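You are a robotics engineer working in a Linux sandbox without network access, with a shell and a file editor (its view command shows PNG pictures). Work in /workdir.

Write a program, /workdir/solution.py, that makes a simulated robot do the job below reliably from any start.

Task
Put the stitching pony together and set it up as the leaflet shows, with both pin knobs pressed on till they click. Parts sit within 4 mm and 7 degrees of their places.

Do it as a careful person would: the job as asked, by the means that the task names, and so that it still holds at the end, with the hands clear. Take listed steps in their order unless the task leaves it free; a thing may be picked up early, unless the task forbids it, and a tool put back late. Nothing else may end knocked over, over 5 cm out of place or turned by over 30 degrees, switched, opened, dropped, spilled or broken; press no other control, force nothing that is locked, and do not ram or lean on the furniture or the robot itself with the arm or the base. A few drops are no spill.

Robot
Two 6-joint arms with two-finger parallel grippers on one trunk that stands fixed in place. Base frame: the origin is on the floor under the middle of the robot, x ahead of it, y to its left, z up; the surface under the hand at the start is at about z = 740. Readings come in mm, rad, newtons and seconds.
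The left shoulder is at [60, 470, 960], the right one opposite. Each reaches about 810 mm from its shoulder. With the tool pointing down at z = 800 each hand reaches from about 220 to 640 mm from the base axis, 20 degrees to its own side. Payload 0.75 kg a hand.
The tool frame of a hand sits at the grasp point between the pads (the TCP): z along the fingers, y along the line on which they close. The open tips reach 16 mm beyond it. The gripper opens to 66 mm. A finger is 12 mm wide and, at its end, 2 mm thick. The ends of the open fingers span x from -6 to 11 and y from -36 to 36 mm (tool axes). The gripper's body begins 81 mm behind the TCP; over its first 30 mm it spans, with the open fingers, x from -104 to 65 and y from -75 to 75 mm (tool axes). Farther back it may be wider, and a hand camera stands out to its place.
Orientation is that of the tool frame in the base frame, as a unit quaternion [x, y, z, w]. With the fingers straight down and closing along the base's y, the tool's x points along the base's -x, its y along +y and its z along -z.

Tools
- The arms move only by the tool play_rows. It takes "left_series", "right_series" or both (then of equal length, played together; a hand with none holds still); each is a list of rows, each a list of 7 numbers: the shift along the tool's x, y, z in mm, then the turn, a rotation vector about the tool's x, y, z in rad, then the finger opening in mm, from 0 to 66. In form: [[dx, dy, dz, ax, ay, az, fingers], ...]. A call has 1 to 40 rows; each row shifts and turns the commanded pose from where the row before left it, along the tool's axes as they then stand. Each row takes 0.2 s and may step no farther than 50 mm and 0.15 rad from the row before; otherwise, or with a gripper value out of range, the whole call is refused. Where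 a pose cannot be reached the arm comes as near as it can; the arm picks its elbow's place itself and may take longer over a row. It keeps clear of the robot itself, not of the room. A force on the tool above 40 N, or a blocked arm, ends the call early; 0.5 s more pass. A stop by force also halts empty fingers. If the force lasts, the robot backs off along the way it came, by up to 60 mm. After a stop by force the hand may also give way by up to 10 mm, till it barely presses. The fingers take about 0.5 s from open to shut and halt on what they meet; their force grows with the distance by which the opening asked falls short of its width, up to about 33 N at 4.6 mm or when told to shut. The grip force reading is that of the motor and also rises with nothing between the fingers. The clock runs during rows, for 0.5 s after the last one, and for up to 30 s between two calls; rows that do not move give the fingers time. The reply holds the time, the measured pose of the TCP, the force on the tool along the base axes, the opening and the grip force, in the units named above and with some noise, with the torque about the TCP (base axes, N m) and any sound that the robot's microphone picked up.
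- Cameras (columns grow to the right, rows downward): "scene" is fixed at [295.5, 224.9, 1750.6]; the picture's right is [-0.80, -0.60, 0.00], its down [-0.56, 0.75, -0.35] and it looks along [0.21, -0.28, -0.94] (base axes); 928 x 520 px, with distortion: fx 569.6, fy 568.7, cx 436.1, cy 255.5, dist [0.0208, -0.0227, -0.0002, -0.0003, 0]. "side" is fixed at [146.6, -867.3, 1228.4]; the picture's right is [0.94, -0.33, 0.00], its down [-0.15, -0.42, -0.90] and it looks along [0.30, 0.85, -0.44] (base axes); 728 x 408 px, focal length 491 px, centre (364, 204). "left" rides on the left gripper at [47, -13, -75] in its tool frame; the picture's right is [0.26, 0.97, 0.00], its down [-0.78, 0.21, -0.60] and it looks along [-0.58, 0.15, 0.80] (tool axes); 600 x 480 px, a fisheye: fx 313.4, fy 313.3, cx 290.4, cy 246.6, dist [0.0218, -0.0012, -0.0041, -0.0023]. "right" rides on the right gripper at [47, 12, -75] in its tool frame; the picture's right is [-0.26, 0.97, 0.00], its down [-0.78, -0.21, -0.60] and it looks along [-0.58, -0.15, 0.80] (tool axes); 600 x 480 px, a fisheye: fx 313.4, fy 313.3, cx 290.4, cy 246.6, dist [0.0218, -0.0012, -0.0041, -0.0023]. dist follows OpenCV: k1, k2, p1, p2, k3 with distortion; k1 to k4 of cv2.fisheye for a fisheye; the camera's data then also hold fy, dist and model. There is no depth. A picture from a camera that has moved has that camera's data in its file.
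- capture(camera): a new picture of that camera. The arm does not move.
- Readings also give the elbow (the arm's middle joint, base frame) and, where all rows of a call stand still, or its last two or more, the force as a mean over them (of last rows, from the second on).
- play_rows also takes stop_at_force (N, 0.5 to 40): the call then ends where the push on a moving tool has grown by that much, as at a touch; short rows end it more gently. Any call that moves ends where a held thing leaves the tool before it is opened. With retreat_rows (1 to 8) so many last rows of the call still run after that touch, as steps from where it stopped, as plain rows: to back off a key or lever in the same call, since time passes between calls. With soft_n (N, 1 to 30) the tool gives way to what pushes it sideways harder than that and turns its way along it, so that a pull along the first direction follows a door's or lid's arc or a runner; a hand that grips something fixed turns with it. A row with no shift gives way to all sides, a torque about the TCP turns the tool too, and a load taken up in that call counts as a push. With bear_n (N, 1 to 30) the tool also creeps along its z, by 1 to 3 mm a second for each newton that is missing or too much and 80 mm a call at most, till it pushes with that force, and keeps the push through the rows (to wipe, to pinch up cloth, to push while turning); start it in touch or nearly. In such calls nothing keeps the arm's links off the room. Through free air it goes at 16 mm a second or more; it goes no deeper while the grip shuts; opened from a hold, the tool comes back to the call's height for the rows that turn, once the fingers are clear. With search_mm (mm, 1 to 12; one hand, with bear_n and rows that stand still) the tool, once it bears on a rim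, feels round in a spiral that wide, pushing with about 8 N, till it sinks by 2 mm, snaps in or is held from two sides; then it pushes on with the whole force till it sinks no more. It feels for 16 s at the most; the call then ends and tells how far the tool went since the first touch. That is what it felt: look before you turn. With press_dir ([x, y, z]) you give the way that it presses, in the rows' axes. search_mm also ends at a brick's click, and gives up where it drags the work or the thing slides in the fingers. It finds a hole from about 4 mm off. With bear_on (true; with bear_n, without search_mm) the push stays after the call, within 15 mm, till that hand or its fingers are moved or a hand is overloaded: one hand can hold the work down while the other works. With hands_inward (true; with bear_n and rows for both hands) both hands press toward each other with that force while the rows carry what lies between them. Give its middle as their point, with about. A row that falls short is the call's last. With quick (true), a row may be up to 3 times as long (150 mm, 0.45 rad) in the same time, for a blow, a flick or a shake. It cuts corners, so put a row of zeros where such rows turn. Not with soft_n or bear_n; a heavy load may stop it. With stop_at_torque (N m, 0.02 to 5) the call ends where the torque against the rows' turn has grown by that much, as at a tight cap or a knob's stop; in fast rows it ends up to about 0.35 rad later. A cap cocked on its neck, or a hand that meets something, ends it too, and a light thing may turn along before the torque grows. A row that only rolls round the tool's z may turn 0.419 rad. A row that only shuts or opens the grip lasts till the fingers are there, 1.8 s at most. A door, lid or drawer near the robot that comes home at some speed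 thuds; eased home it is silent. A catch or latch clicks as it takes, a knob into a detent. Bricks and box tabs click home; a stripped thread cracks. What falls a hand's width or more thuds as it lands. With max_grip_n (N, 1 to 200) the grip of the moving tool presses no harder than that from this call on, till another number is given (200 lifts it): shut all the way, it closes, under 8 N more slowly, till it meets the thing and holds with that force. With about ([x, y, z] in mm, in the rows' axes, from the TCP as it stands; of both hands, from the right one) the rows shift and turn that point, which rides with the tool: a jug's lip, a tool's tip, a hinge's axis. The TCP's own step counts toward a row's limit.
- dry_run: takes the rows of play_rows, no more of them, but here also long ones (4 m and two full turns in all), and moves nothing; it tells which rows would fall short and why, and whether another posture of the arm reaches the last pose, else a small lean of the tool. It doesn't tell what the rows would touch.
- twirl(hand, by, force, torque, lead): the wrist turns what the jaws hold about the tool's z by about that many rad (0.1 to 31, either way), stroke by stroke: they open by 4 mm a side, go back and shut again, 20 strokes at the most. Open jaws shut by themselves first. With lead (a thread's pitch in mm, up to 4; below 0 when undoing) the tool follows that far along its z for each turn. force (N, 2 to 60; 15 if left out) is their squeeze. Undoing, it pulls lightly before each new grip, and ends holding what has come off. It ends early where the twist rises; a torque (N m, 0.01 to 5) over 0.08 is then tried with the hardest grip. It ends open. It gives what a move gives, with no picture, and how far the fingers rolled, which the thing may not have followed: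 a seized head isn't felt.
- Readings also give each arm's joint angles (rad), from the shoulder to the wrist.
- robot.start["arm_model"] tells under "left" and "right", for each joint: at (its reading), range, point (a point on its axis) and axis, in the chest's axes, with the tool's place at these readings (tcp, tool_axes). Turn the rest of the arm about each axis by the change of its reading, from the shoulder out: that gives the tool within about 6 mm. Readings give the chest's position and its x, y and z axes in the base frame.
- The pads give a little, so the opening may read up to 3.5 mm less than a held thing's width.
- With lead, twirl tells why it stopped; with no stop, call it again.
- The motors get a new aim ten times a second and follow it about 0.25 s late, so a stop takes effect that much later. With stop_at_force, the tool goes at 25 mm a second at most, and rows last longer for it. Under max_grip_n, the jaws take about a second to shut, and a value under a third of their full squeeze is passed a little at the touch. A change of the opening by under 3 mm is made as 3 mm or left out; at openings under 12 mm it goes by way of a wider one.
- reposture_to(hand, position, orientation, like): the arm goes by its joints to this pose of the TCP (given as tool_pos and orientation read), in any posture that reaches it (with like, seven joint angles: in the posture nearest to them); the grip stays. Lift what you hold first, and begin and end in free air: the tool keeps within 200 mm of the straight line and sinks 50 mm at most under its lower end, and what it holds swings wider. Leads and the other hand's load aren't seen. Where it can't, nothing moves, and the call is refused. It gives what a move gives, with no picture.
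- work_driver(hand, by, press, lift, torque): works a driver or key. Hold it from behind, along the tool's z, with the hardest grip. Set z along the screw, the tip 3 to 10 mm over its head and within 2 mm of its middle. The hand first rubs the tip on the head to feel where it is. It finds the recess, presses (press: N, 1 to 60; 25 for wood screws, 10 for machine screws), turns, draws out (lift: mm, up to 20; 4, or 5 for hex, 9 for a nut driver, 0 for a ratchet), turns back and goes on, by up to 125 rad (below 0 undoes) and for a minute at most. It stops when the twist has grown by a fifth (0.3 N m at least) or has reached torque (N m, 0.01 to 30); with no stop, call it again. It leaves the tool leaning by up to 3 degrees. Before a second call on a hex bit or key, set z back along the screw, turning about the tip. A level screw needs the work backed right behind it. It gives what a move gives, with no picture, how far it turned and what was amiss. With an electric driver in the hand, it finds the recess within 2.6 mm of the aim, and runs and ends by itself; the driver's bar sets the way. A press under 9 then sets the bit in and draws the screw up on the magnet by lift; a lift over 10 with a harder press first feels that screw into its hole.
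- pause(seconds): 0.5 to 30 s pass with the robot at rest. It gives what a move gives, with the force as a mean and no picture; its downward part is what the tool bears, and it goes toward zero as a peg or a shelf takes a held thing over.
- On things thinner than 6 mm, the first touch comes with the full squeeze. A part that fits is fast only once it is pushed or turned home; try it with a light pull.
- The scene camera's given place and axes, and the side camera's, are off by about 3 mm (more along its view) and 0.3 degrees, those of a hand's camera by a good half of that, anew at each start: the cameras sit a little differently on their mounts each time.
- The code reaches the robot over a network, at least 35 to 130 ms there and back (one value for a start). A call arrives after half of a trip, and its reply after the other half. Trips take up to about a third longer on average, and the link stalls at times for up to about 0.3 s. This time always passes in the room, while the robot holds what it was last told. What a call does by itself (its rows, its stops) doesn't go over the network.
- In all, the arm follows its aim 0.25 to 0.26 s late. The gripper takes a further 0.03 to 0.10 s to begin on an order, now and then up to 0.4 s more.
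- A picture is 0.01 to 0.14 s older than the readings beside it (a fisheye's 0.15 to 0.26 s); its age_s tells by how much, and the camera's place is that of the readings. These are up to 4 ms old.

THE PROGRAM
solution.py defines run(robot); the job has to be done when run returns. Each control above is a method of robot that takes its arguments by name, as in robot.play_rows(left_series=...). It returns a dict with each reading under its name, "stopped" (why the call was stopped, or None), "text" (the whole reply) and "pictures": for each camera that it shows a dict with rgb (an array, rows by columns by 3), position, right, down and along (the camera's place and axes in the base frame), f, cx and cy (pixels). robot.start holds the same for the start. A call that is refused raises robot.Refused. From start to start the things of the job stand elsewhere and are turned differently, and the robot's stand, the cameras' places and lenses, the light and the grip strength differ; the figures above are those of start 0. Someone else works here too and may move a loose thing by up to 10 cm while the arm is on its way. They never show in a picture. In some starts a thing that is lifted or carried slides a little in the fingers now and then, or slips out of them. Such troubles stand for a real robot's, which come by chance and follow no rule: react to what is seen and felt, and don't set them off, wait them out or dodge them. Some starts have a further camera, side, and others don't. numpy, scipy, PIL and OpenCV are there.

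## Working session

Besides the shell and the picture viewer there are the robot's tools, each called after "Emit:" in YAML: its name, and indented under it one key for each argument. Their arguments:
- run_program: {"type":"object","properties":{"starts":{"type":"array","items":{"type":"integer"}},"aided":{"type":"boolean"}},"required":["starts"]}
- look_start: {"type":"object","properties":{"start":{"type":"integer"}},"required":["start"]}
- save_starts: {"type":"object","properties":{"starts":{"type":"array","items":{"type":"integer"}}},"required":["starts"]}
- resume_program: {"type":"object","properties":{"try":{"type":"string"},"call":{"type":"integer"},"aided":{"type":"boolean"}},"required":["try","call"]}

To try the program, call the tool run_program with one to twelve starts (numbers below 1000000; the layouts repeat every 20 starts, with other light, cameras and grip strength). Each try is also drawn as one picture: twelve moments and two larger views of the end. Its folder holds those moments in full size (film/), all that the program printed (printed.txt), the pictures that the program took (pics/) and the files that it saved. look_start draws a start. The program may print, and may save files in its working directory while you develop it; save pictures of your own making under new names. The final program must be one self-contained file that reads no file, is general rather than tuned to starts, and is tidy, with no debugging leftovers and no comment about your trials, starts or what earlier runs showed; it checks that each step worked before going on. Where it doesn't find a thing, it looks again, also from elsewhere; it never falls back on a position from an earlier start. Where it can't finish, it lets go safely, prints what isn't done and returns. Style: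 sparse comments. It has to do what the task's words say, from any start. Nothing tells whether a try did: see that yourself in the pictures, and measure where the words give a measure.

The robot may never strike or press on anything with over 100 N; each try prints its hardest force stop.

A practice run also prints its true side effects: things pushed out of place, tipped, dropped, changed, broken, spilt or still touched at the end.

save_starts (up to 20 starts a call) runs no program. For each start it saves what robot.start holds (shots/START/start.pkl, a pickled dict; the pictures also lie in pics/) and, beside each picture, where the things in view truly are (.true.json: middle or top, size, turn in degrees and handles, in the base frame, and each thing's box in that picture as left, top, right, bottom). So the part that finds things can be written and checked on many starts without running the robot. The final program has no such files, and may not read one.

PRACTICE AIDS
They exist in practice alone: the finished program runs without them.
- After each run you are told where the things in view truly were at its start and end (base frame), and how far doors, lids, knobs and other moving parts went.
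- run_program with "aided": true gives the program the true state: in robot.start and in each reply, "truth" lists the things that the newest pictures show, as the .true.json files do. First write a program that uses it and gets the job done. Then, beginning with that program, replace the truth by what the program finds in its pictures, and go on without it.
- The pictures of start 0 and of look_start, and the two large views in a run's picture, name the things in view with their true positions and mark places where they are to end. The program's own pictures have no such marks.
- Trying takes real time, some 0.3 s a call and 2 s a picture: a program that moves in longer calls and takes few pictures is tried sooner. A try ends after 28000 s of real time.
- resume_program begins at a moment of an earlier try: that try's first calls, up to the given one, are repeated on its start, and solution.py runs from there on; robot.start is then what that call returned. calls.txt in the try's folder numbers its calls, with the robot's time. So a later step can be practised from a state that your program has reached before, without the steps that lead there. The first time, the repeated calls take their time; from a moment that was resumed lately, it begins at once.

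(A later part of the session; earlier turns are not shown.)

```bash
cd /workdir; cat src/i_plan.py src/k_look.py
```

```text
# ---------------------------------------------------------------- planning

HOP = 4.
BACK_OFF = 40.
NUDGE_OPENING = 8.


def inverses(Ts):
    R = Ts[..., :3, :3].swapaxes(-1, -2)
    return poses(-(R @ Ts[..., :3, 3:])[..., 0], R)


def gaps(a, Ts, b, T, limit):
    """The distance, up to a limit, of shape a at each of many poses from shape b at T."""
    X = inv(T) @ Ts
    pairs, near, out = ((a, b, X), (b, a, inverses(X))), True, np.full(len(X), float(limit))
    for one, other, Y in pairs:
        apart = np.abs(Y[:, :3, :3] @ one.middle + Y[:, :3, 3] - other.middle)
        near = near & (apart < (np.abs(Y[:, :3, :3]) @ (one.hi - one.lo) + other.hi - other.lo) / 2 + limit).all(1)
    near = np.flatnonzero(near)
    for one, other, Y in pairs if len(near) else ():
        P = one.skin @ Y[near, :3, :3].transpose(0, 2, 1) + Y[near, None, :3, 3]
        i, j = np.nonzero(((P > other.lo - limit) & (P < other.hi + limit)).all(-1))
        np.minimum.at(out, near[i], other.distance(P[i, j]))
    return out


def heights(shape, Ts):
    return (Ts[..., 2, :3] @ shape.hull.T).min(-1) + Ts[..., 2, 3] - TABLE


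def finger_poses(tools, opening):
    return [(FINGERS[side], tools @ poses(np.multiply.outer(opening, EY * side / 2), np.zeros(np.shape(opening) + (1, 1)) + np.eye(3)))
            for side in (1, -1)]


class Room:
    """What an arm and its load have to keep clear of."""

    def __init__(self, scene, without=(), extra=(), filled=()):
        self.extra = list(extra)
        self.bodies = scene.bodies(without) + self.extra + [(seat.kind.shape, seat.place()) for seat in filled]
        self.clutter = np.vstack([scene.clutter + EZ * z for z in (3, 14)])

    def gap(self, shape, Ts, limit, more=()):
        out = np.minimum(heights(shape, Ts), limit)
        for body, T in self.bodies + list(more):
            out = np.minimum(out, gaps(shape, Ts, body, T, limit))
        for k in np.flatnonzero(heights(shape, Ts) < 18 + limit) if len(self.clutter) else ():
            near = self.clutter[norm(self.clutter - apply(Ts[k], shape.middle)) < shape.radius + limit]
            if len(near):
                out[k] = min(out[k], shape.distance(apply(inv(Ts[k]), near)).min())
        return out

    def arm_gap(self, limb, q, opening, limit):
        """Clearance at each posture; the fingers may come closer to things than the rest."""
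        upper, fore, tools = (limb.shoulder.T @ T for T in links(q + limb.joints.zeros))
        fixed = [(PLATFORM, pose())]
        return np.min([self.gap(shape, Ts, limit, fixed) for shape, Ts in finger_poses(tools, opening)] + [
            self.gap(PALM, tools, limit + 3, fixed) - 3, self.gap(FORE_LINK, fore, limit + 10, fixed) - 10] + [
            gaps(UPPER_LINK, upper, shape, T, limit + 10) - 10 for shape, T in self.extra] + [trunk_gap(limb.origin, q)], 0)


class Grasps:
    """Ways to pinch a thing: tool poses in its frame, their widths and drawbacks, and the clearance that they need."""

    def __init__(self, T, width, cost, margin=-1.5):
        self.T, self.width, self.cost, self.margin = np.array(T), np.array(width), np.array(cost), margin


@functools.cache
def all_grasps(kind, frail=False):
    """The sound grasps of a kind, or those by the very tips that just serve to fetch it from afar."""
    rows, spots = [], grid((-1, 3, 7), 0, (13, 16, 19)) if frail else grid(3, 0, (3, 12))
    for axis, width, middles in kind.pinches:
        for y, a, spot in itertools.product((axis, -axis), np.arange(48) * np.pi / 24, spots):
            z = rot(axis * a) @ np.roll(axis, 1)
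            R = np.c_[np.cross(y, z), y, z]
            rows += [(pose(middle - R @ spot, R), width) for middle in middles]
    G, width, shape = np.array([row[0] for row in rows]), np.array([row[1] for row in rows]), kind.shape
    pad = grid((-1, 3, 7), (-1, 1), (-4, 2, 7, 11, 15))[None].repeat(len(G), 0)
    pad[:, :, 1] *= width[:, None] / 2 - (1.2 if frail else 2.2)
    pad = pad @ G[:, :3, :3].transpose(0, 2, 1) + G[:, None, :3, 3]
    cover = (shape.distance(pad.reshape(-1, 3)) < 0).reshape(len(G), -1).mean(1)
    keep = (cover > (.12 if frail else .3)) & (gaps(PALM, G, shape, pose(), 8) > 6)
    for back in (0, 15, 30):
        for finger_shape, Ts in finger_poses(G @ pose(-EZ * back), width + 3):
            keep[keep] = gaps(finger_shape, Ts[keep], shape, pose(), 1) > 0
    lever = norm(G[:, :3, :3] @ [3, 0, 7] + G[:, :3, 3] - shape.centre)
    return Grasps(G[keep], width[keep], ((2.5 + 6 * frail) * (1 - cover) ** 2 + (lever / 70) ** 2)[keep], .5 if frail else 1.5)


def strain(q, least=.02):
    """The cost of postures near the limits, the stretched elbow and the straight wrist."""
    room = slack(q)
    cost = (np.maximum(.8 - q[..., 2], 0) * 3) ** 2 + (np.maximum(.55 - q[..., 4], 0) * 4) ** 2 + np.maximum(.2 - room, 0) * 4
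    return np.where(room > least, cost, np.inf)


class Station:
    """A pose of a thing, with the cost there of each hand, symmetry and grasp."""

    def __init__(self, scene, kind, T, room, way=EZ * 30, spare=7., charge=0., seat=None, short=0., grasps=None):
        self.scene, self.kind, self.T, self.room, self.way, self.spare = scene, kind, T, room, way, spare
        self.charge, self.seat, self.short, self.grasps = charge, seat, short, grasps or all_grasps(kind)
        self.margin, self.least = self.grasps.margin, .005 + self.grasps.margin / 100
        self.opening = np.minimum(self.grasps.width + 2 * spare, OPEN)
        tools = (T @ kind.alike)[:, None] @ self.grasps.T
        self.cost = np.full((2,) + tools.shape[:2], np.inf, np.float32)
        self.checked = np.zeros(self.cost.shape, bool)
        low = np.min([heights(shape, Ts) for shape, Ts in finger_poses(tools, self.opening)], 0)
        able = (low > self.margin) & (heights(PALM, tools) > self.margin + 3) & (tools[..., 2, 2] < .32 - self.least)
        for h, limb in enumerate(scene.limbs.values()):
            near = able & (norm(tools[..., :3, 3] - HAND_LENGTH * tools[..., :3, 2] - limb.origin) < 615)
            cost = np.max([strain(limb.posture(Ts), self.least) for Ts in self.stops(tools[near])[:3]], 0)
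            self.cost[h][near] = cost + .25 * (1 + tools[near][:, 2, 2])

    def stops(self, tools):
        return [tools, tools @ pose(-EZ * BACK_OFF), pose(self.way) @ tools, pose(self.way / 2) @ tools]

    def poised(self, extra, limb, grip, width):
        """The tool pose that holds the thing at the start of its way in, and a little off what stands beside it."""
        aside = np.r_[[np.zeros(3)], 7 * spin(2, np.arange(8) * np.pi / 4)[:, :, 0] @ turn_onto(EZ, self.way).T]
        Ts = poses(self.T[:3, 3] + self.way + extra * unit(self.way) + aside, np.tile(self.T[:3, :3], (9, 1, 1)))
        Q = limb.posture(Ts @ inv(grip))
        gap = np.minimum(self.room.gap(self.kind.shape, Ts, 7), self.room.arm_gap(limb, Q, width, 7))
        return Ts[np.argmax(gap - norm(aside) / 7 - 20 * (slack(Q) < 0))] @ inv(grip)

    def twin(self, h, g):
        """The symmetry of the thing that suits a hand and grasp best."""
        return self.kind.alike[self.cost[h, :, g].argmin()]

    def held_as(self, grasp, width, hand):
        """This station for one grasp that a hand already has; None if it can't be served so."""
        own = Station(self.scene, self.kind, self.T, self.room, self.way, self.spare, self.charge, self.seat, self.short,
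                      Grasps([grasp], [width], [0.]))
        own.cost[1 - HANDS.index(hand)] = np.inf
        return own if own.best() else None

    def best(self):
        """The cheapest hand and grasp that is free of collisions, or None."""
        while np.isfinite(self.cost).any():
            h, _, g = np.unravel_index((self.cost + self.grasps.cost).argmin(), self.cost.shape)
            if not self.check(h, g, self.grasps.cost):
                return h, g
        return None

    def price(self):
        best = self.best()
        return self.cost[best[0], :, best[1]].min() + self.grasps.cost[best[1]] if best else np.inf

    def check(self, h, g, rest):
        """Tests for collisions the most promising untested entries, if this one is among them."""
        if self.checked[h, self.cost[h, :, g].argmin(), g]:
            return False
        total = np.where(self.checked[h], np.inf, self.cost[h] + rest)
        total[self.cost[h, :, g].argmin(), g] = -1
        best = np.argsort(total, axis=None)[:30]
        s, g = np.unravel_index(best[np.isfinite(total.ravel()[best])], total.shape)
        limb, gap = self.scene.limbs[HANDS[h]], np.full(len(s), 8.)
        for k, Ts in enumerate(self.stops(self.T @ self.kind.alike[s] @ self.grasps.T[g])):
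            i = np.flatnonzero(gap > self.margin)
            opening = (self.opening if k < 2 else self.grasps.width)[g[i]]
            if len(i):
                gap[i] = np.minimum(gap[i], self.room.arm_gap(limb, limb.posture(Ts[i]), opening, 8))
        self.cost[h, s, g] += np.where(gap > self.margin, (8 - gap) ** 2 / 14, np.inf)
        self.checked[h, s, g] = True
        return True


class Hop:
    """One hand takes a thing from one station to another."""

    def __init__(self, start, end, h, g, cost):
        self.start, self.end, self.hand, self.cost = start, end, HANDS[h], cost
        self.grasp, self.width, self.opening = start.twin(h, g) @ start.grasps.T[g], start.grasps.width[g], start.opening[g]


def chain(start, goals, relays=(), most=3, ceiling=np.inf, direct=True):
    """The cheapest series of hops from the start to one of the goals, set down at relays in between."""
    stations = [start, *goals, *relays]
    C = np.array([s.cost.min(1).ravel() for s in stations])
    own = np.tile(start.grasps.cost, 2).astype(np.float32) + HOP
    charge = np.float32([s.charge for s in stations])
    final = np.where([s in goals for s in stations], charge, np.inf).astype(np.float32)
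    for _ in range(400):
        U, V = [final], []
        for level in range(most):
            if level == most - 1 and not direct:
                U[-1][np.isfinite(final)] = np.inf
            V.append((C + U[-1][:, None]).min(0) + own)
            U.append(np.minimum(final, np.r_[np.inf, ((C + V[-1]).min(1) + charge)[1:]].astype(np.float32)))
        cost = (C[0] + V[-1]).min() + start.charge
        if not cost < ceiling:
            return None
        hops, s, sure = [], 0, True
        for level in reversed(range(most)):
            k = (C[s] + V[level]).argmin()
            t = (C[:, k] + U[level]).argmin()
            h, g = divmod(k, len(own) // 2)
            for i, rest in ((s, V[level]), (t, C[s] + own)):
                if stations[i].check(h, g, rest.reshape(2, -1)[h]):
                    C[i], sure = stations[i].cost.min(1).ravel(), False
            hops.append(Hop(stations[s], stations[t], h, g, cost))
            s = t
            if stations[t] in goals:
                break
        if sure:
            return hops
    return None


def free_places(scene, kind, room, rests):
    """Poses on free parts of the table in which a thing can be set down, each with a charge for its risks."""
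    cell = 4.
    free = np.uint8(scene.inset(grid(np.arange(0, 1000, cell), np.arange(-800, 800, cell), 0)) > 20).reshape(250, 400)
    for shape, T in room.bodies:
        cv2.fillConvexPoly(free, cv2.convexHull(np.int32(apply(T, shape.hull)[:, 1::-1] / cell + (200, 0))), 0)
    free[tuple(np.int32(scene.unsafe[:, :2] / cell + (0, 200)).T)] = 0
    space = cv2.distanceTransform(cv2.erode(free, np.ones((2, 2), np.uint8)), cv2.DIST_L2, 5) * cell
    wobble = np.array([min((.3 / tipping(kind.shape, T)) ** 2, 20) for T in rests])
    k = RNG.choice(len(rests), 5000, p=1 / (1 + wobble) / (1 / (1 + wobble)).sum())
    Ts = poses(RNG.uniform((250, -520, TABLE), (640, 520, TABLE), (len(k), 3)), spin(2, RNG.uniform(0, 7, len(k)))) @ rests[k]
    P = np.int32((kind.shape.skin[::3] @ Ts[:, :3, :3].transpose(0, 2, 1) + Ts[:, None, :3, 3])[..., :2] / cell) + (0, 200)
    clear = space[P[..., 0], P[..., 1]].min(1)
    fit = np.flatnonzero(clear > RNG.uniform(10, 35, len(k)))
    fit = fit[np.argsort(np.abs(Ts[fit, 1, 3]) / 500 + RNG.uniform(0, 1, len(fit)))]
    return Ts[fit], wobble[k[fit]] + 12 / clear[fit] + 20 / scene.inset(Ts[fit, :3, 3])


def relay_stations(scene, kind, room, grasps):
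    Ts, charges = free_places(scene, kind, room, np.array([T for T in kind.rests if not kind.turned or abs(T[2, 2]) > .99]))
    count = int(np.clip(4e5 / len(kind.alike) / len(grasps.T), 40, 260))
    return [Station(scene, kind, T, room, charge=charge, grasps=grasps) for T, charge in zip(Ts[:count], charges)]


def rack_stations(scene, kind, room):
    beside = [(shape, T) for shape, T in room.bodies if shape is not RACK.shape]
    return [seat_station(scene, seat, room, charge=3 + abs(seat.T[0, 3]) / 50) for seat in rack_seats(scene.rack)
            if seat.kind is kind and scene.rack.found
            and all(gaps(kind.shape, seat.place()[None], *body, 12)[0] > 10 for body in beside)]


def seat_station(scene, seat, room, short=0., charge=0.):
    return Station(scene, seat.kind, seat.place(short), room, seat.outward * (seat.travel + 10 - short), 3., charge, seat, short)


def tipping(shape, T):
    """The tilt at which a thing at rest falls over."""
    foot, centre = apply(T, shape.hull), apply(T, shape.centre)
    foot = cv2.convexHull(np.float32(foot[foot[:, 2] < foot[:, 2].min() + .05, :2]))
    return max(np.arctan2(cv2.pointPolygonTest(foot, (float(centre[0]), float(centre[1])), True), centre[2]), .01)
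# ---------------------------------------------------------------- getting about and looking

TOUR = [((390, 130, 1070), (480, 0), -40), ((320, 120, 1050), (340, 40), 0), ((400, 340, 1060), (430, 300), -90),
        ((520, 230, 1070), (630, 110), 20), ((520, 430, 1040), (500, 170), -120), ((280, 340, 1020), (500, 150), -20)]


class Watcher(Rig):
    def room(self, arm, extra=()):
        return Room(self.scene, [arm.held], self.other(arm).limb.solids() + list(extra))

    def go(self, arm, q):
        """Takes an arm to a posture by a clear way; False if there is none."""
        load = arm.held and (arm.held.shape, arm.held.T)
        for margin in (24, 12, 5) if slack(q) > -.04 else ():
            corners = route(self.room(arm), arm.limb, arm.q, q, arm.limb.width if arm.held else arm.opening, load, margin)
            if corners:
                arm.travel(corners, (.7 if arm.held else 1) * (.6 if margin < 20 else 1))
                return True
        return False

    def spread(self, arm, opening):
        """Sets the empty fingers to an opening, after drawing back as far as that needs."""
        if abs(opening - arm.opening) > 1:
            Q, room = np.array([arm.q] + retreats(arm.limb, arm.q)), self.room(arm)
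            gap = np.min([room.arm_gap(arm.limb, Q, width, 9) for width in np.linspace(arm.opening, opening, 5)], 0)
            if gap[0] < 7 and not any(self.go(arm, q) for q in Q[gap >= 7]):
                raise Trouble('no room to move the %s fingers' % arm.hand)
            arm.opening = opening

    def reach(self, arm, T):
        if not self.go(arm, arm.posture(T)):
            if not self.other(arm).pushing:
                self.park(self.other(arm))
            if not self.go(arm, arm.posture(T)):
                raise Trouble('no clear way for the %s arm' % arm.hand)

    def park(self, *arms):
        for arm in arms or list(self.arms.values()) * 2:
            if np.abs(arm.q - PARK[arm.hand]).max() > .1:
                self.go(arm, PARK[arm.hand])

    def tour(self, raised=0.):
        """Pictures of the whole table, from the fixed cameras and from both hands."""
        self.park()
        shots = [self.shoot(name) for name in self.fixed_cameras]
        for hand, arm in self.arms.items():
            side = np.array([1, 1 if hand == 'left' else -1, 1])
            self.spread(arm, OPEN)
            for eye, target, heading in TOUR:
                Ts = arm.limb.gazes(np.r_[target, TABLE] * side, eye * side + EZ * raised, np.arange(36) * np.pi / 18)[0]
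                Q = arm.limb.posture(Ts)
                q = Q[np.argmax(-Ts[:, :3, 0] @ (rz(heading * DEG)[:, 0] * side) - 10 * (slack(Q) < 0))]
                if self.room(arm).arm_gap(arm.limb, q[None], OPEN, 25)[0] > 20 and self.go(arm, q):
                    shots.append(self.shoot(hand))
            self.park(arm)
        return shots

    def survey(self):
        for arm in sorted(self.arms.values(), key=lambda arm: -arm.tool[2, 3]):
            arm.synchronise()
            arm.travel([arm.posture(shifted(arm.tool, EZ * max(0, 1010 - arm.tool[2, 3]))), PARK[arm.hand]])
        for raised in (0, 30, 60):
            shots = self.tour(raised)
            if self.scene.calibrate(shots):
                self.scene.chart(shots)
                return True
        return False

    def look(self, name, things, shot=None, sure=()):
        """Takes a picture and follows the things in it; gives those that were seen."""
        shot, seen = shot or self.shoot(name), []
        for thing in dict.fromkeys(things):
            note(before := thing.pose)
            fit = self.scene.track(shot, thing, thing.mishaps()[:1 if thing in sure else None])
            note('    look', name, thing.kind.name, fit and (fit.good, fit.level, fit.share, int(fit.points), fit.surprise), between(before, thing.pose) * np.repeat([1, 1 / DEG], 3))
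            seen += [thing] if fit and fit.good else []
        note(shot)
        return seen

    def watch(self, cameras, things):
        """Follows things with several cameras; what one has seen, the next only refines."""
        seen = []
        for name in cameras:
            seen += self.look(name, things, sure=seen)
        return seen

    def peer(self, arm, watched, things=(), keep_off=(), **wishes):
        """Brings an empty hand to where its camera sees the watched points; False if it can't."""
        self.spread(arm, OPEN)
        blockers = self.scene.bodies(things) + self.other(arm).limb.solids()
        places = vantages(self.room(arm, keep_off), arm.limb, watched, blockers, **wishes)
        return any(self.go(arm, q) for q in itertools.islice(places, 4))

    def nearest(self, spot):
        return sorted(self.arms.values(), key=lambda arm: norm(arm.limb.origin - spot))

    def examine(self, thing, arm=None, near=None, views=1):
        """Has a hand look at a thing from nearby, from other sides if need be; None if that shows nothing sure."""
        arm, sight, seen, marks = arm or self.nearest(thing.middle)[0], None, 0, []
        self.park(self.other(arm))
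        for _ in range(views + 1):
            if seen < views and self.peer(arm, apply(thing.pose, thing.shape.face[:16]), [thing], across=sight, near=near):
                shot = self.shoot(arm.hand)
                seen += thing in self.look(arm.hand, [self.scene.base, thing.parent or thing, thing], shot)
                marks.append(self.scene.presence(shot, thing))
                sight = unit(thing.middle - shot.pose[:3, 3])
        return True if seen else False if np.isfinite(marks).any() and np.nanmax(marks) < .4 else None

    def confirm(self, thing, arm=None, **wishes):
        """Examines a thing, and gives it up for lost if it isn't seen; one in its seat only if it is clearly gone."""
        there = self.examine(thing, arm, **wishes)
        if there is False or not (there or thing.seat or thing.searches):
            thing.lose()
        return thing.found

    def glance(self):
        """Checks in the fixed pictures that things are still where they were."""
        shots = [self.shoot(name) for name in self.fixed_cameras]
        for thing in [self.scene.base, self.scene.rack, self.scene.tray] + self.scene.parts:
            marks = [self.scene.presence(shot, thing) for shot in shots if thing.found]
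            if np.isfinite(marks).any() and np.nanmax(marks) < .3 and not thing.doubted:
                note('MISSING', thing.kind.name, marks)
                thing.doubted = True
                if thing.kind.fixture:
                    thing.lose()
                    return self.find_again(thing)
                self.confirm(thing)

    def find_again(self, thing):
        """Searches for a thing round where it last was, and then all over the table."""
        scene, last = self.scene, thing.middle
        self.park()
        shots = [self.shoot(name) for name in self.fixed_cameras]
        hint = scene.seek(thing, shots, last, 140, True, .3) or scene.seek(thing, shots, anyhow=True, enough=.45)
        spot, thing.found, sight = thing.middle if hint else np.r_[last[:2], TABLE + 20], False, None
        note('HINT', thing.kind.name, hint, thing.merit, spot)
        for arm in self.nearest(spot)[:1] * 2 + self.nearest(spot)[1:]:
            self.park(self.other(arm))
            unknown = [(UNKNOWN, pose(np.r_[spot[:2], TABLE]))]
            if self.peer(arm, spot + grid((-25, 25), (-25, 25), 0), keep_off=unknown, across=sight, far=1.3):
                shots.append(self.shoot(arm.hand))
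                self.look(arm.hand, [scene.base] * scene.base.found, shots[-1])
                sight = unit(spot - shots[-1].pose[:3, 3])
        thing.found = hint
        if not scene.seek(thing, shots, spot, 140, True, .5):
            note('TOUR', thing.kind.name, thing.merit)
            shots += self.tour(20)
            any(scene.seek(thing, shots, *how) for how in (
                (None, np.inf, False, .62), (last, 140, True, .42), (None, np.inf, True, .55), (last, 220, True, .33),
                (None, np.inf, True, .4)))
        note('FOUND', thing.kind.name, thing.found, thing.merit, thing.middle, thing.pose[2, :3])
        thing.searches += 1
```

```bash
cd /workdir; cat dev/L.sh dev/F.sh; ls runs/031_start50; cat dev/wrap.py; awk -F'[/ ]' '$1>=1150 && $1<=1260' runs/031_start50/log.txt | grep -v -e settle -e travel | cut -c1-260 | head -90
```

```text
#!/bin/bash
# L.sh run : the main events of a log
grep -hE "PLAN|SEATED|TROUBLE|CRASH|MEND|MISSING|HINT|FOUND|TOUR|TEXT|PRINT|== end|FINAL|STAGE|NUDGE|FRAIL|SHOVE|VET|DRAG|BASE|FELT|SHUFFLE|reversed" /workdir/runs/$1/log.txt | cut -c1-${2:-170}
#!/bin/bash
# F.sh run [from to] : the feeds of a log
awk -F/ -v a=${2:-0} -v b=${3:-99999} '$1>=a && $1<=b' /workdir/runs/$1/log.txt | grep -v "travel\| look \|== adv" | cut -c1-${4:-110} | awk '/settle/{l=$0;next}{if(l)print substr(l,1,40); l="";print}'
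calls.txt
film.png
log.txt
my
printed.txt
shots.pkl
snap0.pkl
snap1058.pkl
snap1131.pkl
snap1187.pkl
snap1251.pkl
snap1288.pkl
snap1325.pkl
snap1363.pkl
snap1369.pkl
snap144.pkl
snap1457.pkl
snap1495.pkl
snap1530.pkl
snap1567.pkl
snap1573.pkl
snap1662.pkl
snap1705.pkl
snap1741.pkl
snap1777.pkl
snap1783.pkl
snap1901.pkl
snap1905.pkl
snap1910.pkl
snap1915.pkl
snap1920.pkl
snap1925.pkl
snap1930.pkl
snap1935.pkl
snap200.pkl
snap259.pkl
snap319.pkl
snap32.pkl
snap326.pkl
snap369.pkl
snap409.pkl
snap463.pkl
snap499.pkl
snap555.pkl
snap589.pkl
snap59.pkl
snap684.pkl
snap71.pkl
snap721.pkl
snap800.pkl
snap82.pkl
snap870.pkl
snap925.pkl
snap989.pkl
solution.py
# ---- dev wrapper
import pickle as _pk, time as _time, json as _json, os as _os, traceback as _tb
np.set_printoptions(suppress=True, precision=2, linewidth=220, floatmode='fixed')
_S = dict(calls=0, pics=0, t=0.)
def _f(x):
    if isinstance(x, (float, np.floating)): return '%.2f' % x
    if isinstance(x, np.ndarray): return '[' + ' '.join('%.1f' % v for v in x.ravel()) + ']'
    if isinstance(x, (tuple, list)): return '(' + ' '.join(map(_f, x)) + ')'
    return str(x).replace('\n', '|')
_KINDS = {k: v for k, v in globals().items() if isinstance(v, Kind)}
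_FIX = {**_KINDS, **{k + '.shape': v.shape for k, v in _KINDS.items()}, 'PALM': PALM, 'UNK': UNKNOWN, 'UL': UPPER_LINK, 'FL': FORE_LINK, 'F1': FINGER_SHADOWS[1], 'F2': FINGER_SHADOWS[-1]}
_FIX.update({'class.' + k: v for k, v in list(globals().items()) if isinstance(v, type) and v.__module__ == Kind.__module__})
class _P(_pk.Pickler):
    ids = {id(v): k for k, v in _FIX.items()}
    def persistent_id(self, o): return 'robot' if isinstance(o, _Robot) else self.ids.get(id(o))
class _U(_pk.Unpickler):
    def persistent_load(self, k): return _S.get('robot') if k == 'robot' else _FIX[k]
def note(*a):
    if isinstance(a[0], np.ndarray): return
    if isinstance(a[0], Shot):
        s = a[0]; s.refresh()
        with open('shots.pkl', 'ab') as f: _P(f).dump(dict(n=s.number, call=_S['calls'], name=s.name, pose=s.pose, bodies=s.world.bodies(), blockers=s.blockers))
        return
    with open('log.txt', 'a') as f: f.write('%d/%d %s\n' % (_S['calls'], _S['pics'], ' '.join(map(_f, a))))
class _Robot:
    def __init__(self, r): self.r, self.start, self.Refused = r, r.start, r.Refused
    def __getattr__(self, name):
        def call(**k):
            _S['calls'] += 1
            out = getattr(self.r, name)(**k)
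            if name == 'capture':
                _S['pics'] += 1
                p = dict(out['pictures'][k['camera']]); ok, buf = cv2.imencode('.png', p.pop('rgb'), [cv2.IMWRITE_PNG_COMPRESSION, 1])
                _os.makedirs('my', exist_ok=True); _pk.dump((p, buf), open('my/%d.pkl' % _S['pics'], 'wb'))
            else:
                _S['t'] = out.get('t', _S['t'])
                odd = [l for l in out['text'].split('\n') if not l.startswith(('t:', 'left_', 'right_', 'chest', 'left joints', 'right joints', 'stopped'))]
                if odd or out['stopped']: note('  TEXT', out['stopped'], odd)
            return out
        return call
_shoot = Rig.shoot
def _shoot2(self, name):
    s = _shoot(self, name); s.number = _S['pics']; return s
Rig.shoot = _shoot2
_advance = Job.advance
def _advance2(self):
    if not any(a.held for a in self.arms.values()):
        with open('snap%d.pkl' % _S['calls'], 'wb') as f: _P(f).dump((self, {k: _S[k] for k in ('calls', 'pics')}))
    note('== advance', 'cpu', _time.process_time(), 't', _S['t'])
    if _S['calls'] > _CFG.get('calls', 3000): return False
    if _CFG.get('seats') is not None and sum(t.seat is not None for t in self.scene.parts) >= _CFG['seats']: return False
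    return _advance(self)
Job.advance = _advance2
_run = run
def run(robot):
    global _CFG, Job
    cv2.setNumThreads(1)
    _CFG = _json.load(open('/workdir/dev/cfg.json'))
    _S['robot'] = robot = _Robot(robot)
    if _CFG.get('resume'):
        job, st = _U(open(_CFG['resume'], 'rb')).load(); _S.update(st)
        [(a.__dict__.setdefault('pushing', None), a.__dict__.setdefault('told', a.opening)) for a in job.arms.values()]; [s.__dict__.update({k: v for k, v in n.__dict__.items() if k not in s.__dict__ or k in ('force', 'out', 'T', 'lean')}) for s, n in zip(job.seats, [x for st in leaflet_steps(None) for x in st])]
        job.take(robot.start); Job = lambda r: job
    import builtins; builtins.print = lambda *a: note('PRINT', *a)
    try: _run(robot)
    except Exception: note('CRASH', _tb.format_exc()[-1500:])
    note('== end', 'cpu', _time.process_time(), 't', _S['t'])
1150/339     look right knob (True 0 0.80 26 0.14) [0.0 0.0 0.1 -0.0 0.0 -0.0]
1150/339   lifted 19.90 [-0.8 -0.0 1.8 -0.2 1.1 -0.1]
1150/339 == advance cpu 153.67 t 1556.70
1150/339   deliver knob seat [531.3 -58.2 816.1] [-0.0 0.0 1.0]
1153/340     look right base (True 0 0.90 117 0.39) [0.0 0.0 0.0 0.0 0.0 -0.0]
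1153/340     look right knob (True 0 0.82 27 0.21) [0.0 0.0 -0.0 0.1 -0.2 -0.0]
1155/341     look right base (True 0 0.92 97 0.35) [0.0 -0.0 0.0 -0.0 0.0 -0.0]
1155/341     look right knob (True 0 0.82 26 0.32) [0.0 -0.0 0.2 0.0 -0.1 -0.0]
1157/342     look left base (True 0 0.91 105 0.90) [-0.0 -0.0 -0.0 -0.0 0.0 -0.0]
1157/342     look left reel pin (True 0 0.82 19 0.65) [0.0 -0.0 -0.1 0.1 0.1 -0.1]
1157/342     look left blue reel (True 0 0.80 92 0.61) [-0.0 -0.0 -0.1 0.1 0.1 -0.1]
1157/342     look left knob (True 0 0.59 21 0.84) [-0.2 0.1 -0.5 0.1 0.5 0.0]
1158/343     look right base (True 0 0.93 96 0.55) [-0.0 0.0 0.0 -0.0 0.0 0.0]
1158/343     look right reel pin None [0.0 0.0 0.0 0.0 0.0 0.0]
1158/343     look right blue reel (True 0 0.97 49 0.93) [-0.0 -0.1 -0.1 0.1 0.0 0.1]
1158/343     look right knob (True 0 0.82 27 0.31) [0.1 -0.0 0.1 -0.1 -0.4 0.0]
1161/344     look left base (True 0 0.93 103 0.36) [-0.0 -0.0 -0.0 -0.0 0.0 -0.0]
1161/344     look left reel pin (True 0 0.93 16 0.36) [0.0 -0.0 -0.1 0.0 0.0 -0.0]
1161/344     look left blue reel (True 0 0.79 91 0.27) [-0.0 0.0 0.0 0.0 0.0 -0.1]
1161/344     look left knob (True 0 0.60 22 0.29) [-0.1 0.0 0.0 0.1 0.4 -0.0]
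1162/345     look right base (True 0 0.88 95 0.59) [0.0 0.0 -0.0 0.0 0.0 -0.0]
1162/345     look right reel pin None [0.0 0.0 0.0 0.0 0.0 0.0]
1162/345     look right blue reel (True 0 0.94 50 0.59) [0.0 0.0 0.0 0.1 0.1 0.0]
1162/345     look right knob (True 0 0.81 27 0.26) [0.1 -0.0 0.1 -0.1 -0.4 0.0]
1162/345   doubt [0.4 0.3 0.5 0.8 1.0 2.4]
1167/345   feed 10.24 [0.1 -0.4 -0.6] [-2.4 -0.9 0.9]
1168/345   feed 7.24 [-1.0 -1.2 -3.5] [-9.5 -7.3 -0.1]
1169/345   feed 1.50 [0.3 0.0 -0.1] [6.2 5.4 8.3]
1170/345   feed -1.60 [1.2 1.3 2.9] [3.3 1.7 11.0]
1171/345   feed -4.60 [2.0 1.6 5.8] [4.7 2.7 10.4]
1172/345     push 3 [-0.5 -0.4 6.0] [-7.0 -4.6 7.9]
1173/345     push 6 [-0.6 -0.6 5.8] [2.2 1.3 11.4]
1174/345   TEXT None (heard: snap)
1174/345     push 9 [-0.3 -0.4 4.8] [-4.8 -4.9 12.6]
1176/346     look left base (True 0 0.95 100 0.26) [-0.0 -0.0 -0.0 -0.0 0.0 -0.0]
1176/346     look left reel pin None [0.0 0.0 0.0 0.0 0.0 0.0]
1176/346     look left blue reel (True 0 0.75 84 0.83) [0.0 0.2 -0.2 0.1 0.1 -0.1]
1176/346     look left knob (False 0 0.46 23 0.26) [0.0 0.0 0.0 0.0 0.0 0.0]
1177/347     look right base (True 0 0.94 93 0.18) [-0.0 0.0 -0.0 -0.0 -0.0 -0.0]
1177/347     look right reel pin None [0.0 0.0 0.0 0.0 0.0 0.0]
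1177/347     look right blue reel (True 0 0.79 53 1.02) [0.2 0.2 0.1 -0.0 0.0 -0.0]
1177/347     look right knob (True 0 0.83 26 0.15) [0.0 0.0 0.1 0.1 0.1 -0.0]
1177/347   gauge 0.27 0.46 0.42
1180/348     look left base (True 0 0.96 100 0.16) [0.0 0.0 -0.0 -0.0 0.0 -0.0]
1180/348     look left reel pin None [0.0 0.0 0.0 0.0 0.0 0.0]
1180/348     look left blue reel (True 0 0.79 88 0.30) [0.0 0.0 -0.0 0.0 -0.0 -0.1]
1180/348     look left knob (True 1 0.66 20 0.81) [-0.8 0.2 -0.8 1.5 6.4 -0.1]
1181/349     look right base (True 0 0.95 94 0.18) [-0.0 0.0 0.0 -0.0 -0.0 -0.0]
1181/349     look right reel pin None [0.0 0.0 0.0 0.0 0.0 0.0]
1181/349     look right blue reel (True 0 0.81 56 0.26) [0.0 0.0 0.0 0.0 -0.0 -0.0]
1181/349     look right knob (True 0 0.81 25 1.93) [0.5 -0.1 0.0 -1.4 -5.1 0.1]
1186/350     look left base (True 0 0.97 99 0.17) [0.0 0.0 -0.0 -0.0 0.0 0.0]
1186/350     look left reel pin None [0.0 0.0 0.0 0.0 0.0 0.0]
1186/350     look left blue reel (True 0 0.80 83 0.29) [0.0 0.0 0.0 0.0 -0.0 0.0]
1186/350     look left knob (True 0 0.85 33 0.55) [-0.1 0.4 0.1 -0.5 0.6 0.0]
1187/351     look right base (True 0 0.93 116 0.36) [0.0 0.0 0.0 0.0 0.0 0.0]
1187/351     look right reel pin None [0.0 0.0 0.0 0.0 0.0 0.0]
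1187/351     look right blue reel (True 0 0.99 44 0.43) [0.0 0.0 0.0 -0.0 0.0 -0.0]
1187/351     look right knob (True 0 0.96 34 0.38) [-0.1 -0.1 -0.0 -0.1 -0.4 -0.0]
1187/351   SEATED knob True [-0.3 0.4 1.5] [-0.3 0.3 0.2 0.5 1.8 -0.6]
1187/351 == advance cpu 155.20 t 1600.60
1189/353 PLAN knob (right) 5.60 grasp [-0.0 -9.7 18.7] [0.0 0.6 -0.8] 20.90 0
1192/354     look right base None [0.0 0.0 0.0 0.0 0.0 0.0]
1192/354     look right knob (True 0 0.56 46 0.43) [-0.1 0.6 0.0 -0.0 -0.0 0.5]
1194/355     look right base None [0.0 0.0 0.0 0.0 0.0 0.0]
1194/355     look right knob (True 0 0.82 48 0.59) [-0.0 -0.2 -0.0 0.0 0.0 0.5]
1197/356     look right knob (True 0 0.81 44 0.76) [0.0 0.0 0.0 0.0 0.0 -0.1]
1203/357     look right knob (True 0 0.72 40 0.74) [0.0 -0.0 0.0 0.0 0.0 0.1]
1204/357   gripped 19.70 20.90
1205/358     look right knob (False 0 0.40 25 0.61) [0.0 0.0 0.0 0.0 0.0 0.0]
1206/358   draw -2.15
1207/358   draw -2.86
1209/359     look right knob (True 0 0.64 25 0.61) [-0.0 0.2 0.5 0.5 0.0 0.0]
1209/359   lifted 19.70 [0.3 0.0 -0.8 -0.0 -0.4 -0.0]
1209/359 == advance cpu 157.48 t 1634.60
1209/359   deliver knob seat [587.7 -61.8 815.9] [-0.0 0.0 1.0]
1211/360     look right base (True 0 0.94 125 0.86) [0.0 -0.0 0.0 0.0 0.0 -0.0]
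1211/360     look right knob (True 0 0.84 25 0.16) [-0.1 0.1 0.1 0.1 0.1 -0.0]
1213/361     look right base (True 0 0.92 150 0.47) [0.0 0.0 0.0 0.0 0.0 0.0]
1213/361     look right knob (True 0 0.81 25 0.38) [0.0 -0.0 0.2 -0.1 -0.2 -0.0]
1215/362     look left base (True 0 0.61 92 0.43) [0.0 0.0 0.0 -0.0 -0.0 0.0]
1215/362     look left reel pin (True 0 0.86 12 0.30) [-0.0 0.0 -0.0 0.0 0.0 0.0]
1215/362     look left gold reel (True 0 0.82 75 0.43) [-0.1 -0.0 -0.1 0.0 0.0 0.2]
1215/362     look left knob (True 0 0.69 15 1.03) [0.1 -0.1 -0.7 0.3 0.2 0.0]
1216/363     look right base (True 0 0.86 158 0.26) [-0.0 0.0 0.0 0.0 0.0 0.0]
1216/363     look right reel pin None [0.0 0.0 0.0 0.0 0.0 0.0]
1216/363     look right gold reel (True 0 0.97 30 0.53) [0.1 -0.1 0.0 -0.0 -0.1 -0.1]
1216/363     look right knob (True 0 0.85 26 0.36) [-0.0 0.1 0.1 -0.3 -0.2 0.0]
1219/364     look left base (True 0 0.56 91 0.37) [0.0 0.0 0.0 -0.0 0.0 0.0]
1219/364     look left reel pin (True 0 0.82 11 0.17) [-0.0 0.0 -0.0 0.0 0.0 0.0]
```

```bash
cd /workdir; dev/F.sh 031_start50 1216 1500 130 | head -150; grep -c "heard" runs/031_start50/log.txt; grep heard runs/031_start50/log.txt
```

```text
1220/365   doubt [0.3 0.4 0.6 1.0 0.9 2.4]
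1222/365   settle 2 [0.1 -0.1 -1.4] 0.15
1223/365   feed 8.07 [-0.5 -0.8 -0.0] [1.7 1.0 2.3]
1224/365   feed 5.07 [-1.2 -1.9 -0.9] [-5.9 -7.2 1.0]
1225/365   feed 1.50 [-0.3 -0.5 0.3] [-6.4 -5.1 2.2]
1226/365   feed -1.18 [0.9 0.9 2.9] [-2.3 -2.1 3.5]
1227/365   feed -4.18 [2.3 1.4 6.1] [-3.0 -2.9 5.7]
1228/365     push 3 [0.2 -0.9 5.6] [-0.8 -1.3 7.9]
1229/365     push 6 [-0.3 -1.0 5.6] [-2.1 -2.2 10.0]
1230/365     push 9 [0.3 -1.4 5.5] [3.4 3.5 12.4]
1233/367   gauge 1.13 1.26 0.39
1234/367   press 6 [-1.3 -0.6 0.3] [-3.7 -3.5 9.7]
1235/367   press 10 [-1.1 -0.6 0.1] [2.6 3.3 13.6]
1236/367   press 14 [-1.0 -0.8 0.1] [4.2 3.7 16.9]
1237/367   press 18 [-0.2 -1.3 -0.3] [-1.2 -0.4 20.1]
1238/367   press 22 [-1.1 -2.4 -1.1] [-2.5 -2.5 22.7]
1239/367   press 26 [-1.9 -2.7 -1.7] [-3.1 -1.8 24.0]
1240/367   press 30 [-2.0 -2.8 -1.9] [-1.6 -1.4 27.1]
1241/367   press 34 [-4.1 -2.9 -6.2] [-3.1 -2.8 29.2]
1251/371   SEATED knob True [-0.2 0.6 3.3] [0.4 -0.3 0.3 -2.9 -1.4 0.0]
1258/375 MEND knob 0.14 0.60 2.36
1259/375   SHOVE knob right 0.14 0.22
1267/376   settle 6 [-2.4 -1.5 -1.7] 0.6
1268/376   feed 0.42 [0.1 -0.6 -0.2] [-7.2 -5.6 3.3]
1269/376   feed -2.58 [1.4 -0.2 3.3] [-8.1 -5.7 4.7]
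1270/376     push 3 [-2.1 -1.4 2.5] [-2.7 -1.6 9.1]
1271/376   feed -5.58 [0.9 0.2 5.9] [-6.2 -6.1 5.0]
1272/376     push 3 [0.1 -0.4 5.4] [5.1 3.0 9.5]
1273/376     push 6 [-0.6 -1.4 5.3] [0.1 -1.2 13.1]
1274/376     push 9 [-0.5 -1.3 5.3] [2.8 1.8 14.1]
1275/376     push 12 [-0.6 -1.8 5.2] [-4.4 -3.3 17.3]
1276/376     push 15 [-0.5 -1.8 5.4] [6.3 4.4 20.9]
1277/376   press 6 [-1.8 -2.1 -0.2] [-1.8 -1.5 12.2]
1278/376   press 10 [-1.6 -2.3 -0.3] [4.0 3.9 16.7]
1279/376   press 14 [-1.3 -3.2 -0.2] [1.5 0.3 18.8]
1280/376   press 18 [-1.1 -3.4 -0.2] [-4.6 -4.4 21.0]
1281/376   press 22 [-0.9 -3.7 -0.3] [-4.8 -3.7 24.5]
1282/376   press 26 [-0.8 -3.1 -0.5] [-1.2 -1.2 28.3]
1283/376   press 30 [-0.8 -3.5 -0.6] [-6.7 -4.8 30.6]
1284/376   press 34 [-0.3 -5.0 -0.5] [-6.2 -4.6 33.3]
1288/377   SHOVED knob [-0.0 0.6 2.4]
1294/381 MEND knob -0.22 0.27 1.36
1295/381   SHOVE knob right -0.22 0.29
1303/382   settle 6 [-1.5 -1.0 -4.2] 0.3
1304/382   feed -2.19 [0.5 1.1 3.2] [-3.9 -3.5 4.2]
1305/382     push 3 [0.2 1.2 2.6] [-0.9 -1.0 9.4]
1306/382   feed -5.19 [1.5 2.3 6.3] [-0.2 -0.8 5.5]
1307/382     push 3 [-0.4 1.0 5.8] [-2.2 -1.9 9.8]
1308/382     push 6 [-1.2 0.9 5.5] [-0.8 -1.2 11.6]
1309/382     push 9 [-1.5 0.7 5.5] [-1.0 -1.0 13.6]
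1310/382     push 12 [-1.6 -0.0 5.4] [5.8 2.1 17.3]
1311/382     push 15 [-1.5 -0.9 5.5] [-4.9 -3.8 17.4]
1312/382     push 18 [-1.0 -1.0 5.4] [0.6 0.9 21.0]
1313/382     push 21 [-1.6 -1.2 5.0] [-5.3 -4.5 22.4]
1314/382   press 6 [-0.7 -0.9 0.1] [-1.5 -2.4 12.1]
1315/382   press 10 [-0.1 -0.5 0.2] [2.5 0.9 15.5]
1316/382   press 14 [-0.3 -0.5 0.3] [-4.2 -3.9 16.4]
1317/382   press 18 [-1.0 -0.7 -0.1] [-5.1 -4.5 20.8]
1318/382   press 22 [-0.8 -0.9 -0.2] [6.9 3.3 25.6]
1319/382   press 26 [-2.0 -1.3 -0.2] [-0.8 -1.5 26.5]
1320/382   press 30 [-2.1 -1.7 -0.2] [-4.1 -4.0 29.6]
1321/382   press 34 [-1.6 -2.3 -0.1] [-3.7 -3.1 33.1]
1325/383   SHOVED knob [-0.2 0.3 1.4]
1331/387 MEND knob -0.01 0.43 1.21
1332/387   SHOVE knob right -0.01 0.25
1339/388   settle 5 [0.9 0.3 -0.0] 0.38 
1340/388   feed 1.98 [0.4 0.2 0.6] [0.1 -1.2 2.9]
1341/388   feed -1.02 [0.4 1.4 1.7] [-0.4 0.7 3.9]
1342/388   feed -4.02 [0.8 2.9 4.5] [2.5 2.5 6.9]
1343/388     push 3 [0.1 1.1 4.0] [5.8 5.2 9.2]
1344/388     push 6 [-0.7 0.4 4.3] [1.6 1.7 10.4]
1345/388     push 9 [-0.9 0.2 4.2] [0.6 1.0 13.3]
1346/388     push 12 [-1.7 0.1 4.0] [-3.3 -3.3 14.1]
1347/388     push 15 [-1.5 -0.2 4.0] [0.1 0.1 17.3]
1348/388     push 18 [-0.9 0.0 3.9] [2.8 3.8 20.0]
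1349/388     push 21 [-0.6 -1.1 4.2] [-4.9 -4.1 22.1]
1350/388     push 24 [-0.6 -1.4 3.9] [-3.9 -4.0 23.5]
1351/388     push 27 [-0.8 -0.9 4.0] [0.1 2.0 26.7]
1352/388   press 6 [-0.8 0.7 0.1] [3.0 3.4 10.5]
1353/388   press 10 [-0.4 -0.1 0.3] [-3.7 -3.2 13.5]
1354/388   press 14 [-0.2 -0.1 0.2] [-0.4 1.2 15.4]
1355/388   press 18 [0.0 -0.6 0.1] [0.8 -0.1 21.4]
1356/388   press 22 [-1.0 -0.1 0.1] [-5.9 -5.0 21.0]
1357/388   press 26 [-0.6 -0.7 -0.2] [-1.0 -1.5 25.4]
1358/388   press 30 [-0.8 -0.9 -0.3] [3.1 3.1 29.8]
1359/388   press 34 [-0.8 -1.2 -0.2] [-3.9 -2.2 31.6]
1363/389   SHOVED knob [-0.0 0.4 1.2]
1369/393 MEND knob 0.13 0.50 1.46
1371/395 PLAN knob (right) 5.09 grasp [-11.8 3.2 12.8] [0.9 -0.2 -0.4] 20.90 0
1381/398   settle 0 [0.3 0.6 -0.7] 0.27 
1384/399   gripped 20.20 20.90
1386/400   draw -2.64
1387/400   draw -2.39
1389/401   lifted 20.20 [-0.6 0.0 1.1 -0.2 -0.7 -0.6]
1389/401   deliver knob seat [587.7 -61.8 815.9] [-0.0 0.0 1.0]
1400/407   doubt [1.2 1.2 0.8 1.4 1.5 2.7]
1406/407   settle 6 [1.4 1.7 2.3] 0.86 [
1407/407   feed 11.79 [1.2 1.7 3.0] [4.7 3.4 7.1]
1408/407   feed 8.79 [0.2 1.6 6.1] [-5.0 -1.1 6.2]
1409/407   TEXT None (the right tool went since the first touch: [1.5, -9.3, -0.3])
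1410/407   FELT knob 14.71 [1.8 -7.8 -0.0]
1413/409   gauge 15.10 8.31 1.61
1417/411   doubt [1.3 1.3 0.9 1.6 1.7 2.8]
1423/411   settle 6 [-0.3 0.4 2.6] 0.57 
1424/411   feed 12.05 [0.2 0.8 3.0] [-1.9 -2.0 9.2]
1425/411   feed 9.05 [-0.0 2.0 5.5] [-3.1 -1.9 11.1]
1426/411   TEXT stopped in row 4 (right hand): it sank and bears again, or is held from two sides; the commanded pose is now the m
1427/411   FELT knob 3.60 [0.1 7.9 0.0]
1428/411   feed 0.60 [1.0 -1.0 1.4] [-5.5 -3.9 8.5]
1429/411   feed -2.40 [1.5 -0.5 3.7] [-4.9 -3.5 8.7]
1430/411     push 3 [1.0 -0.5 2.5] [-4.4 -1.5 9.3]
1431/411   feed -6.00 [2.5 0.2 5.5] [-6.4 -5.8 10.6]
1432/411     push 3 [2.2 -0.1 5.4] [-1.8 -1.4 10.8]
1433/411     push 6 [2.4 -0.3 5.4] [3.6 1.3 11.3]
1434/411     push 9 [2.5 -0.5 5.4] [3.4 1.0 13.3]
1437/413   gauge -0.19 8.02 2.17
1438/413   draw -9.21
1440/413   press 6 [0.5 5.1 0.1] [4.4 3.1 12.0]
1441/413   press 10 [0.4 3.8 -0.4] [1.0 1.2 14.5]
1442/413   press 14 [0.7 2.7 -0.3] [-0.1 0.9 18.0]
1443/413   press 18 [1.0 1.6 -2.3] [1.3 1.0 19.2]
1444/413   press 22 [0.6 1.0 -3.3] [3.0 1.3 21.9]
1445/413   press 26 [0.2 0.2 -5.1] [-0.4 0.0 26.1]
1446/413   press 30 [0.2 0.2 -5.1] [-4.5 -0.5 28.9]
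1447/413   press 34 [0.3 0.1 -5.2] [-3.0 -1.4 31.9]
1457/417   SEATED knob True [0.3 0.8 2.6] [1.1 -0.4 0.8 0.3 -2.6 -1.0]
1464/421 MEND knob 0.07 0.38 2.12
1465/421   SHOVE knob right 0.07 0.25
1470/422   settle 3 [-0.4 0.9 -0.8] 0.13
1471/422   feed 1.29 [0.4 -0.1 1.7] [9.6 7.3 -1.4]
1472/422   feed -1.71 [1.9 0.3 1.9] [-7.4 -5.2 4.5]
1473/422   feed -4.71 [3.0 1.3 4.8] [8.3 5.5 9.7]
1474/422     push 3 [0.8 -0.1 4.6] [0.9 0.5 8.5]
1475/422     push 6 [0.5 -1.4 4.7] [-6.8 -5.6 9.1]
1476/422     push 9 [0.9 -0.9 4.6] [3.7 2.3 14.4]
1477/422     push 12 [1.0 -2.4 4.5] [1.8 1.2 15.9]
1478/422     push 15 [0.6 -2.7 4.5] [-6.5 -4.3 17.0]
1479/422     push 18 [1.0 -2.8 4.3] [7.1 4.0 21.5]
1480/422     push 21 [0.7 -3.4 4.2] [3.4 2.4 23.3]
1481/422     push 24 [1.0 -3.3 4.2] [-2.0 -1.7 24.9]
1482/422     push 27 [0.4 -4.4 4.2] [-10.2 -7.3 24.8]
1483/422     push 30 [0.9 -4.2 4.3] [-4.1 -1.8 28.6]
1484/422   press 6 [0.9 -2.7 0.0] [-7.3 -3.7 10.1]
1485/422   press 10 [1.5 -2.8 -0.3] [5.6 4.5 15.1]
1486/422   press 14 [0.7 -3.7 -0.2] [6.0 4.0 17.3]
1487/422   press 18 [0.4 -3.7 -0.2] [-5.1 -4.0 19.9]
1488/422   press 22 [0.4 -3.9 -0.2] [0.2 -0.1 20.8]
1489/422   press 26 [0.4 -4.3 -0.5] [-8.0 -5.2 25.6]
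1490/422   press 30 [0.3 -4.7 -0.5] [2.3 0.8 28.7]
1491/422   press 34 [0.6 -4.8 -0.6] [-6.1 -5.1 32.0]
1
1174/345   TEXT None (heard: snap)
```

```bash
cd /workdir; for r in 41 43 48 49 1002; do echo "--- $r"; grep -h -B6 -A1 "heard: snap" runs/031_start$r/log.txt | grep -v " look " | cut -c1-100; done
```

```text
--- 41
962/281   gauge 1.11 1.13 0.79
963/281   press 6 [-0.4 -1.0 1.2] [-2.8 1.0 10.3]
964/281   press 10 [-0.3 -1.3 1.1] [-5.4 2.8 13.2]
965/281   press 14 [0.0 -1.3 1.0] [-2.9 1.8 15.6]
966/281   TEXT None (heard: snap)
966/281   press 18 [0.8 -1.5 -0.1] [5.4 -1.9 19.7]
--
1023/301   gauge -0.53 3.28 1.49
1024/301   press 6 [2.3 0.4 -0.5] [1.5 5.9 10.0]
1025/301   press 10 [1.9 -0.1 -0.7] [3.2 7.9 12.1]
1026/301   press 14 [1.7 -0.7 -0.8] [-2.5 -4.9 15.3]
1027/301   press 18 [1.8 -1.4 -0.8] [-3.4 -7.9 18.2]
1028/301   TEXT None (heard: snap)
1028/301   press 22 [1.4 -1.7 -2.3] [1.4 2.6 19.8]
--- 43
1006/293   gauge 0.22 0.95 0.69
1007/293   press 6 [-0.6 -1.2 0.4] [0.5 -0.4 9.9]
1008/293   press 10 [-0.6 -1.9 0.1] [0.3 -0.6 11.8]
1009/293   TEXT None (heard: snap)
1009/293   press 14 [-0.8 -0.7 -0.9] [-0.2 0.1 15.0]
--
1067/313   gauge 0.84 1.27 1.42
1068/313   press 6 [-1.0 -1.0 0.9] [-3.6 -6.4 9.7]
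1069/313   press 10 [-0.4 -1.1 0.8] [-1.4 -2.7 13.1]
1070/313   press 14 [-1.2 -0.8 0.5] [1.2 3.0 15.7]
1071/313   press 18 [-1.0 -1.1 0.2] [-0.1 1.3 18.7]
1072/313   TEXT None (heard: snap)
1072/313   press 22 [-2.4 -1.4 -1.8] [-3.0 -7.3 20.3]
--- 48
1093/336   gauge 0.88 0.74 0.25
1094/336   press 6 [-0.5 -0.3 0.8] [4.2 9.4 10.1]
1095/336   press 10 [-0.1 -0.6 0.6] [2.3 5.6 13.2]
1096/336   TEXT None (heard: snap)
1096/336   press 14 [-1.1 -0.9 -0.3] [-3.6 -6.3 15.0]
--
1202/371   gauge 0.90 1.64 0.43
1203/371   press 6 [1.3 0.8 1.0] [1.3 -1.1 9.4]
1204/371   press 10 [1.8 0.6 0.8] [3.2 -2.2 13.0]
1205/371   TEXT None (heard: snap)
1205/371   press 14 [1.7 0.9 -0.4] [2.8 -3.3 16.5]
--- 49
1248/372   gauge 0.27 0.85 1.94
1249/372   press 6 [0.1 1.5 -0.1] [-0.1 -1.7 12.1]
1250/372   press 10 [0.0 1.4 -0.0] [0.4 0.3 12.9]
1251/372   TEXT None (heard: snap)
1251/372   press 14 [-0.1 0.5 -0.6] [0.4 0.5 15.1]
--
1349/403   gauge 1.25 0.41 0.07
1350/403   press 6 [0.7 -0.4 1.3] [1.8 -1.9 11.2]
1351/403   press 10 [0.9 -0.3 1.2] [2.0 -1.0 13.5]
1352/403   press 14 [0.8 -0.2 1.2] [-2.4 1.8 16.2]
1353/403   press 18 [0.7 -0.1 1.1] [0.0 -0.1 17.5]
1354/403   press 22 [0.7 0.1 1.0] [-2.5 1.3 21.2]
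1355/403   TEXT None (heard: snap)
1355/403   press 26 [-0.6 0.2 -0.3] [-1.7 0.8 25.3]
--- 1002
586/202   gauge 0.72 1.30 0.21
587/202   press 6 [0.4 -1.2 0.8] [-5.1 3.4 9.8]
588/202   press 10 [0.8 -1.4 0.7] [-2.3 0.8 12.9]
589/202   press 14 [1.2 -0.7 0.4] [-1.8 1.5 16.3]
590/202   TEXT None (heard: snap)
590/202   press 18 [0.8 -1.2 -0.4] [-0.3 -0.1 18.7]
--
719/246   gauge 1.38 0.76 0.29
720/246   TEXT None (heard: snap)
720/246   press 6 [-0.3 0.9 0.4] [0.5 -1.0 9.5]
```

```bash
cd /workdir; sed -n 1226,1240p runs/031_start50/calls.txt | cut -c1-300; cat runs/031_start50/printed.txt | head; awk -F'[/ ]' '$1>=1230 && $1<=1234' runs/031_start50/log.txt | cut -c1-200
```

```text
1226 1658.8 s play_rows
1227 1659.7 s play_rows
1228 1661.1 s play_rows
1229 1662.5 s play_rows
1230 1663.9 s play_rows
1231 1664.9 s pause
1232 1665.0 s capture
1233 1665.3 s capture
1234 1666.7 s play_rows
1235 1668.1 s play_rows
1236 1669.5 s play_rows
1237 1670.8 s play_rows
1238 1672.2 s play_rows
1239 1673.6 s play_rows
1240 1675.0 s play_rows
1230/365     push 9 [0.3 -1.4 5.5] [3.4 3.5 12.4]
1232/366     look left base (False 0 0.54 89 0.21) [0.0 0.0 0.0 0.0 0.0 0.0]
1232/366     look left reel pin None [0.0 0.0 0.0 0.0 0.0 0.0]
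1232/366     look left gold reel (True 0 0.77 72 0.47) [0.0 -0.1 -0.1 -0.1 0.0 0.2]
1232/366     look left knob (True 0 0.55 12 0.47) [0.0 -0.0 -0.3 0.1 0.1 0.0]
1233/367     look right base (True 0 0.82 164 1.10) [-0.0 -0.0 0.0 -0.0 0.0 0.0]
1233/367     look right reel pin None [0.0 0.0 0.0 0.0 0.0 0.0]
1233/367     look right gold reel (True 0 0.96 22 1.18) [0.1 -0.1 0.1 0.3 0.0 -0.0]
1233/367     look right knob (True 0 0.87 25 0.44) [-0.0 0.1 0.2 -0.2 -0.2 -0.0]
1233/367   gauge 1.13 1.26 0.39
1234/367   press 6 [-1.3 -0.6 0.3] [-3.7 -3.5 9.7]
```

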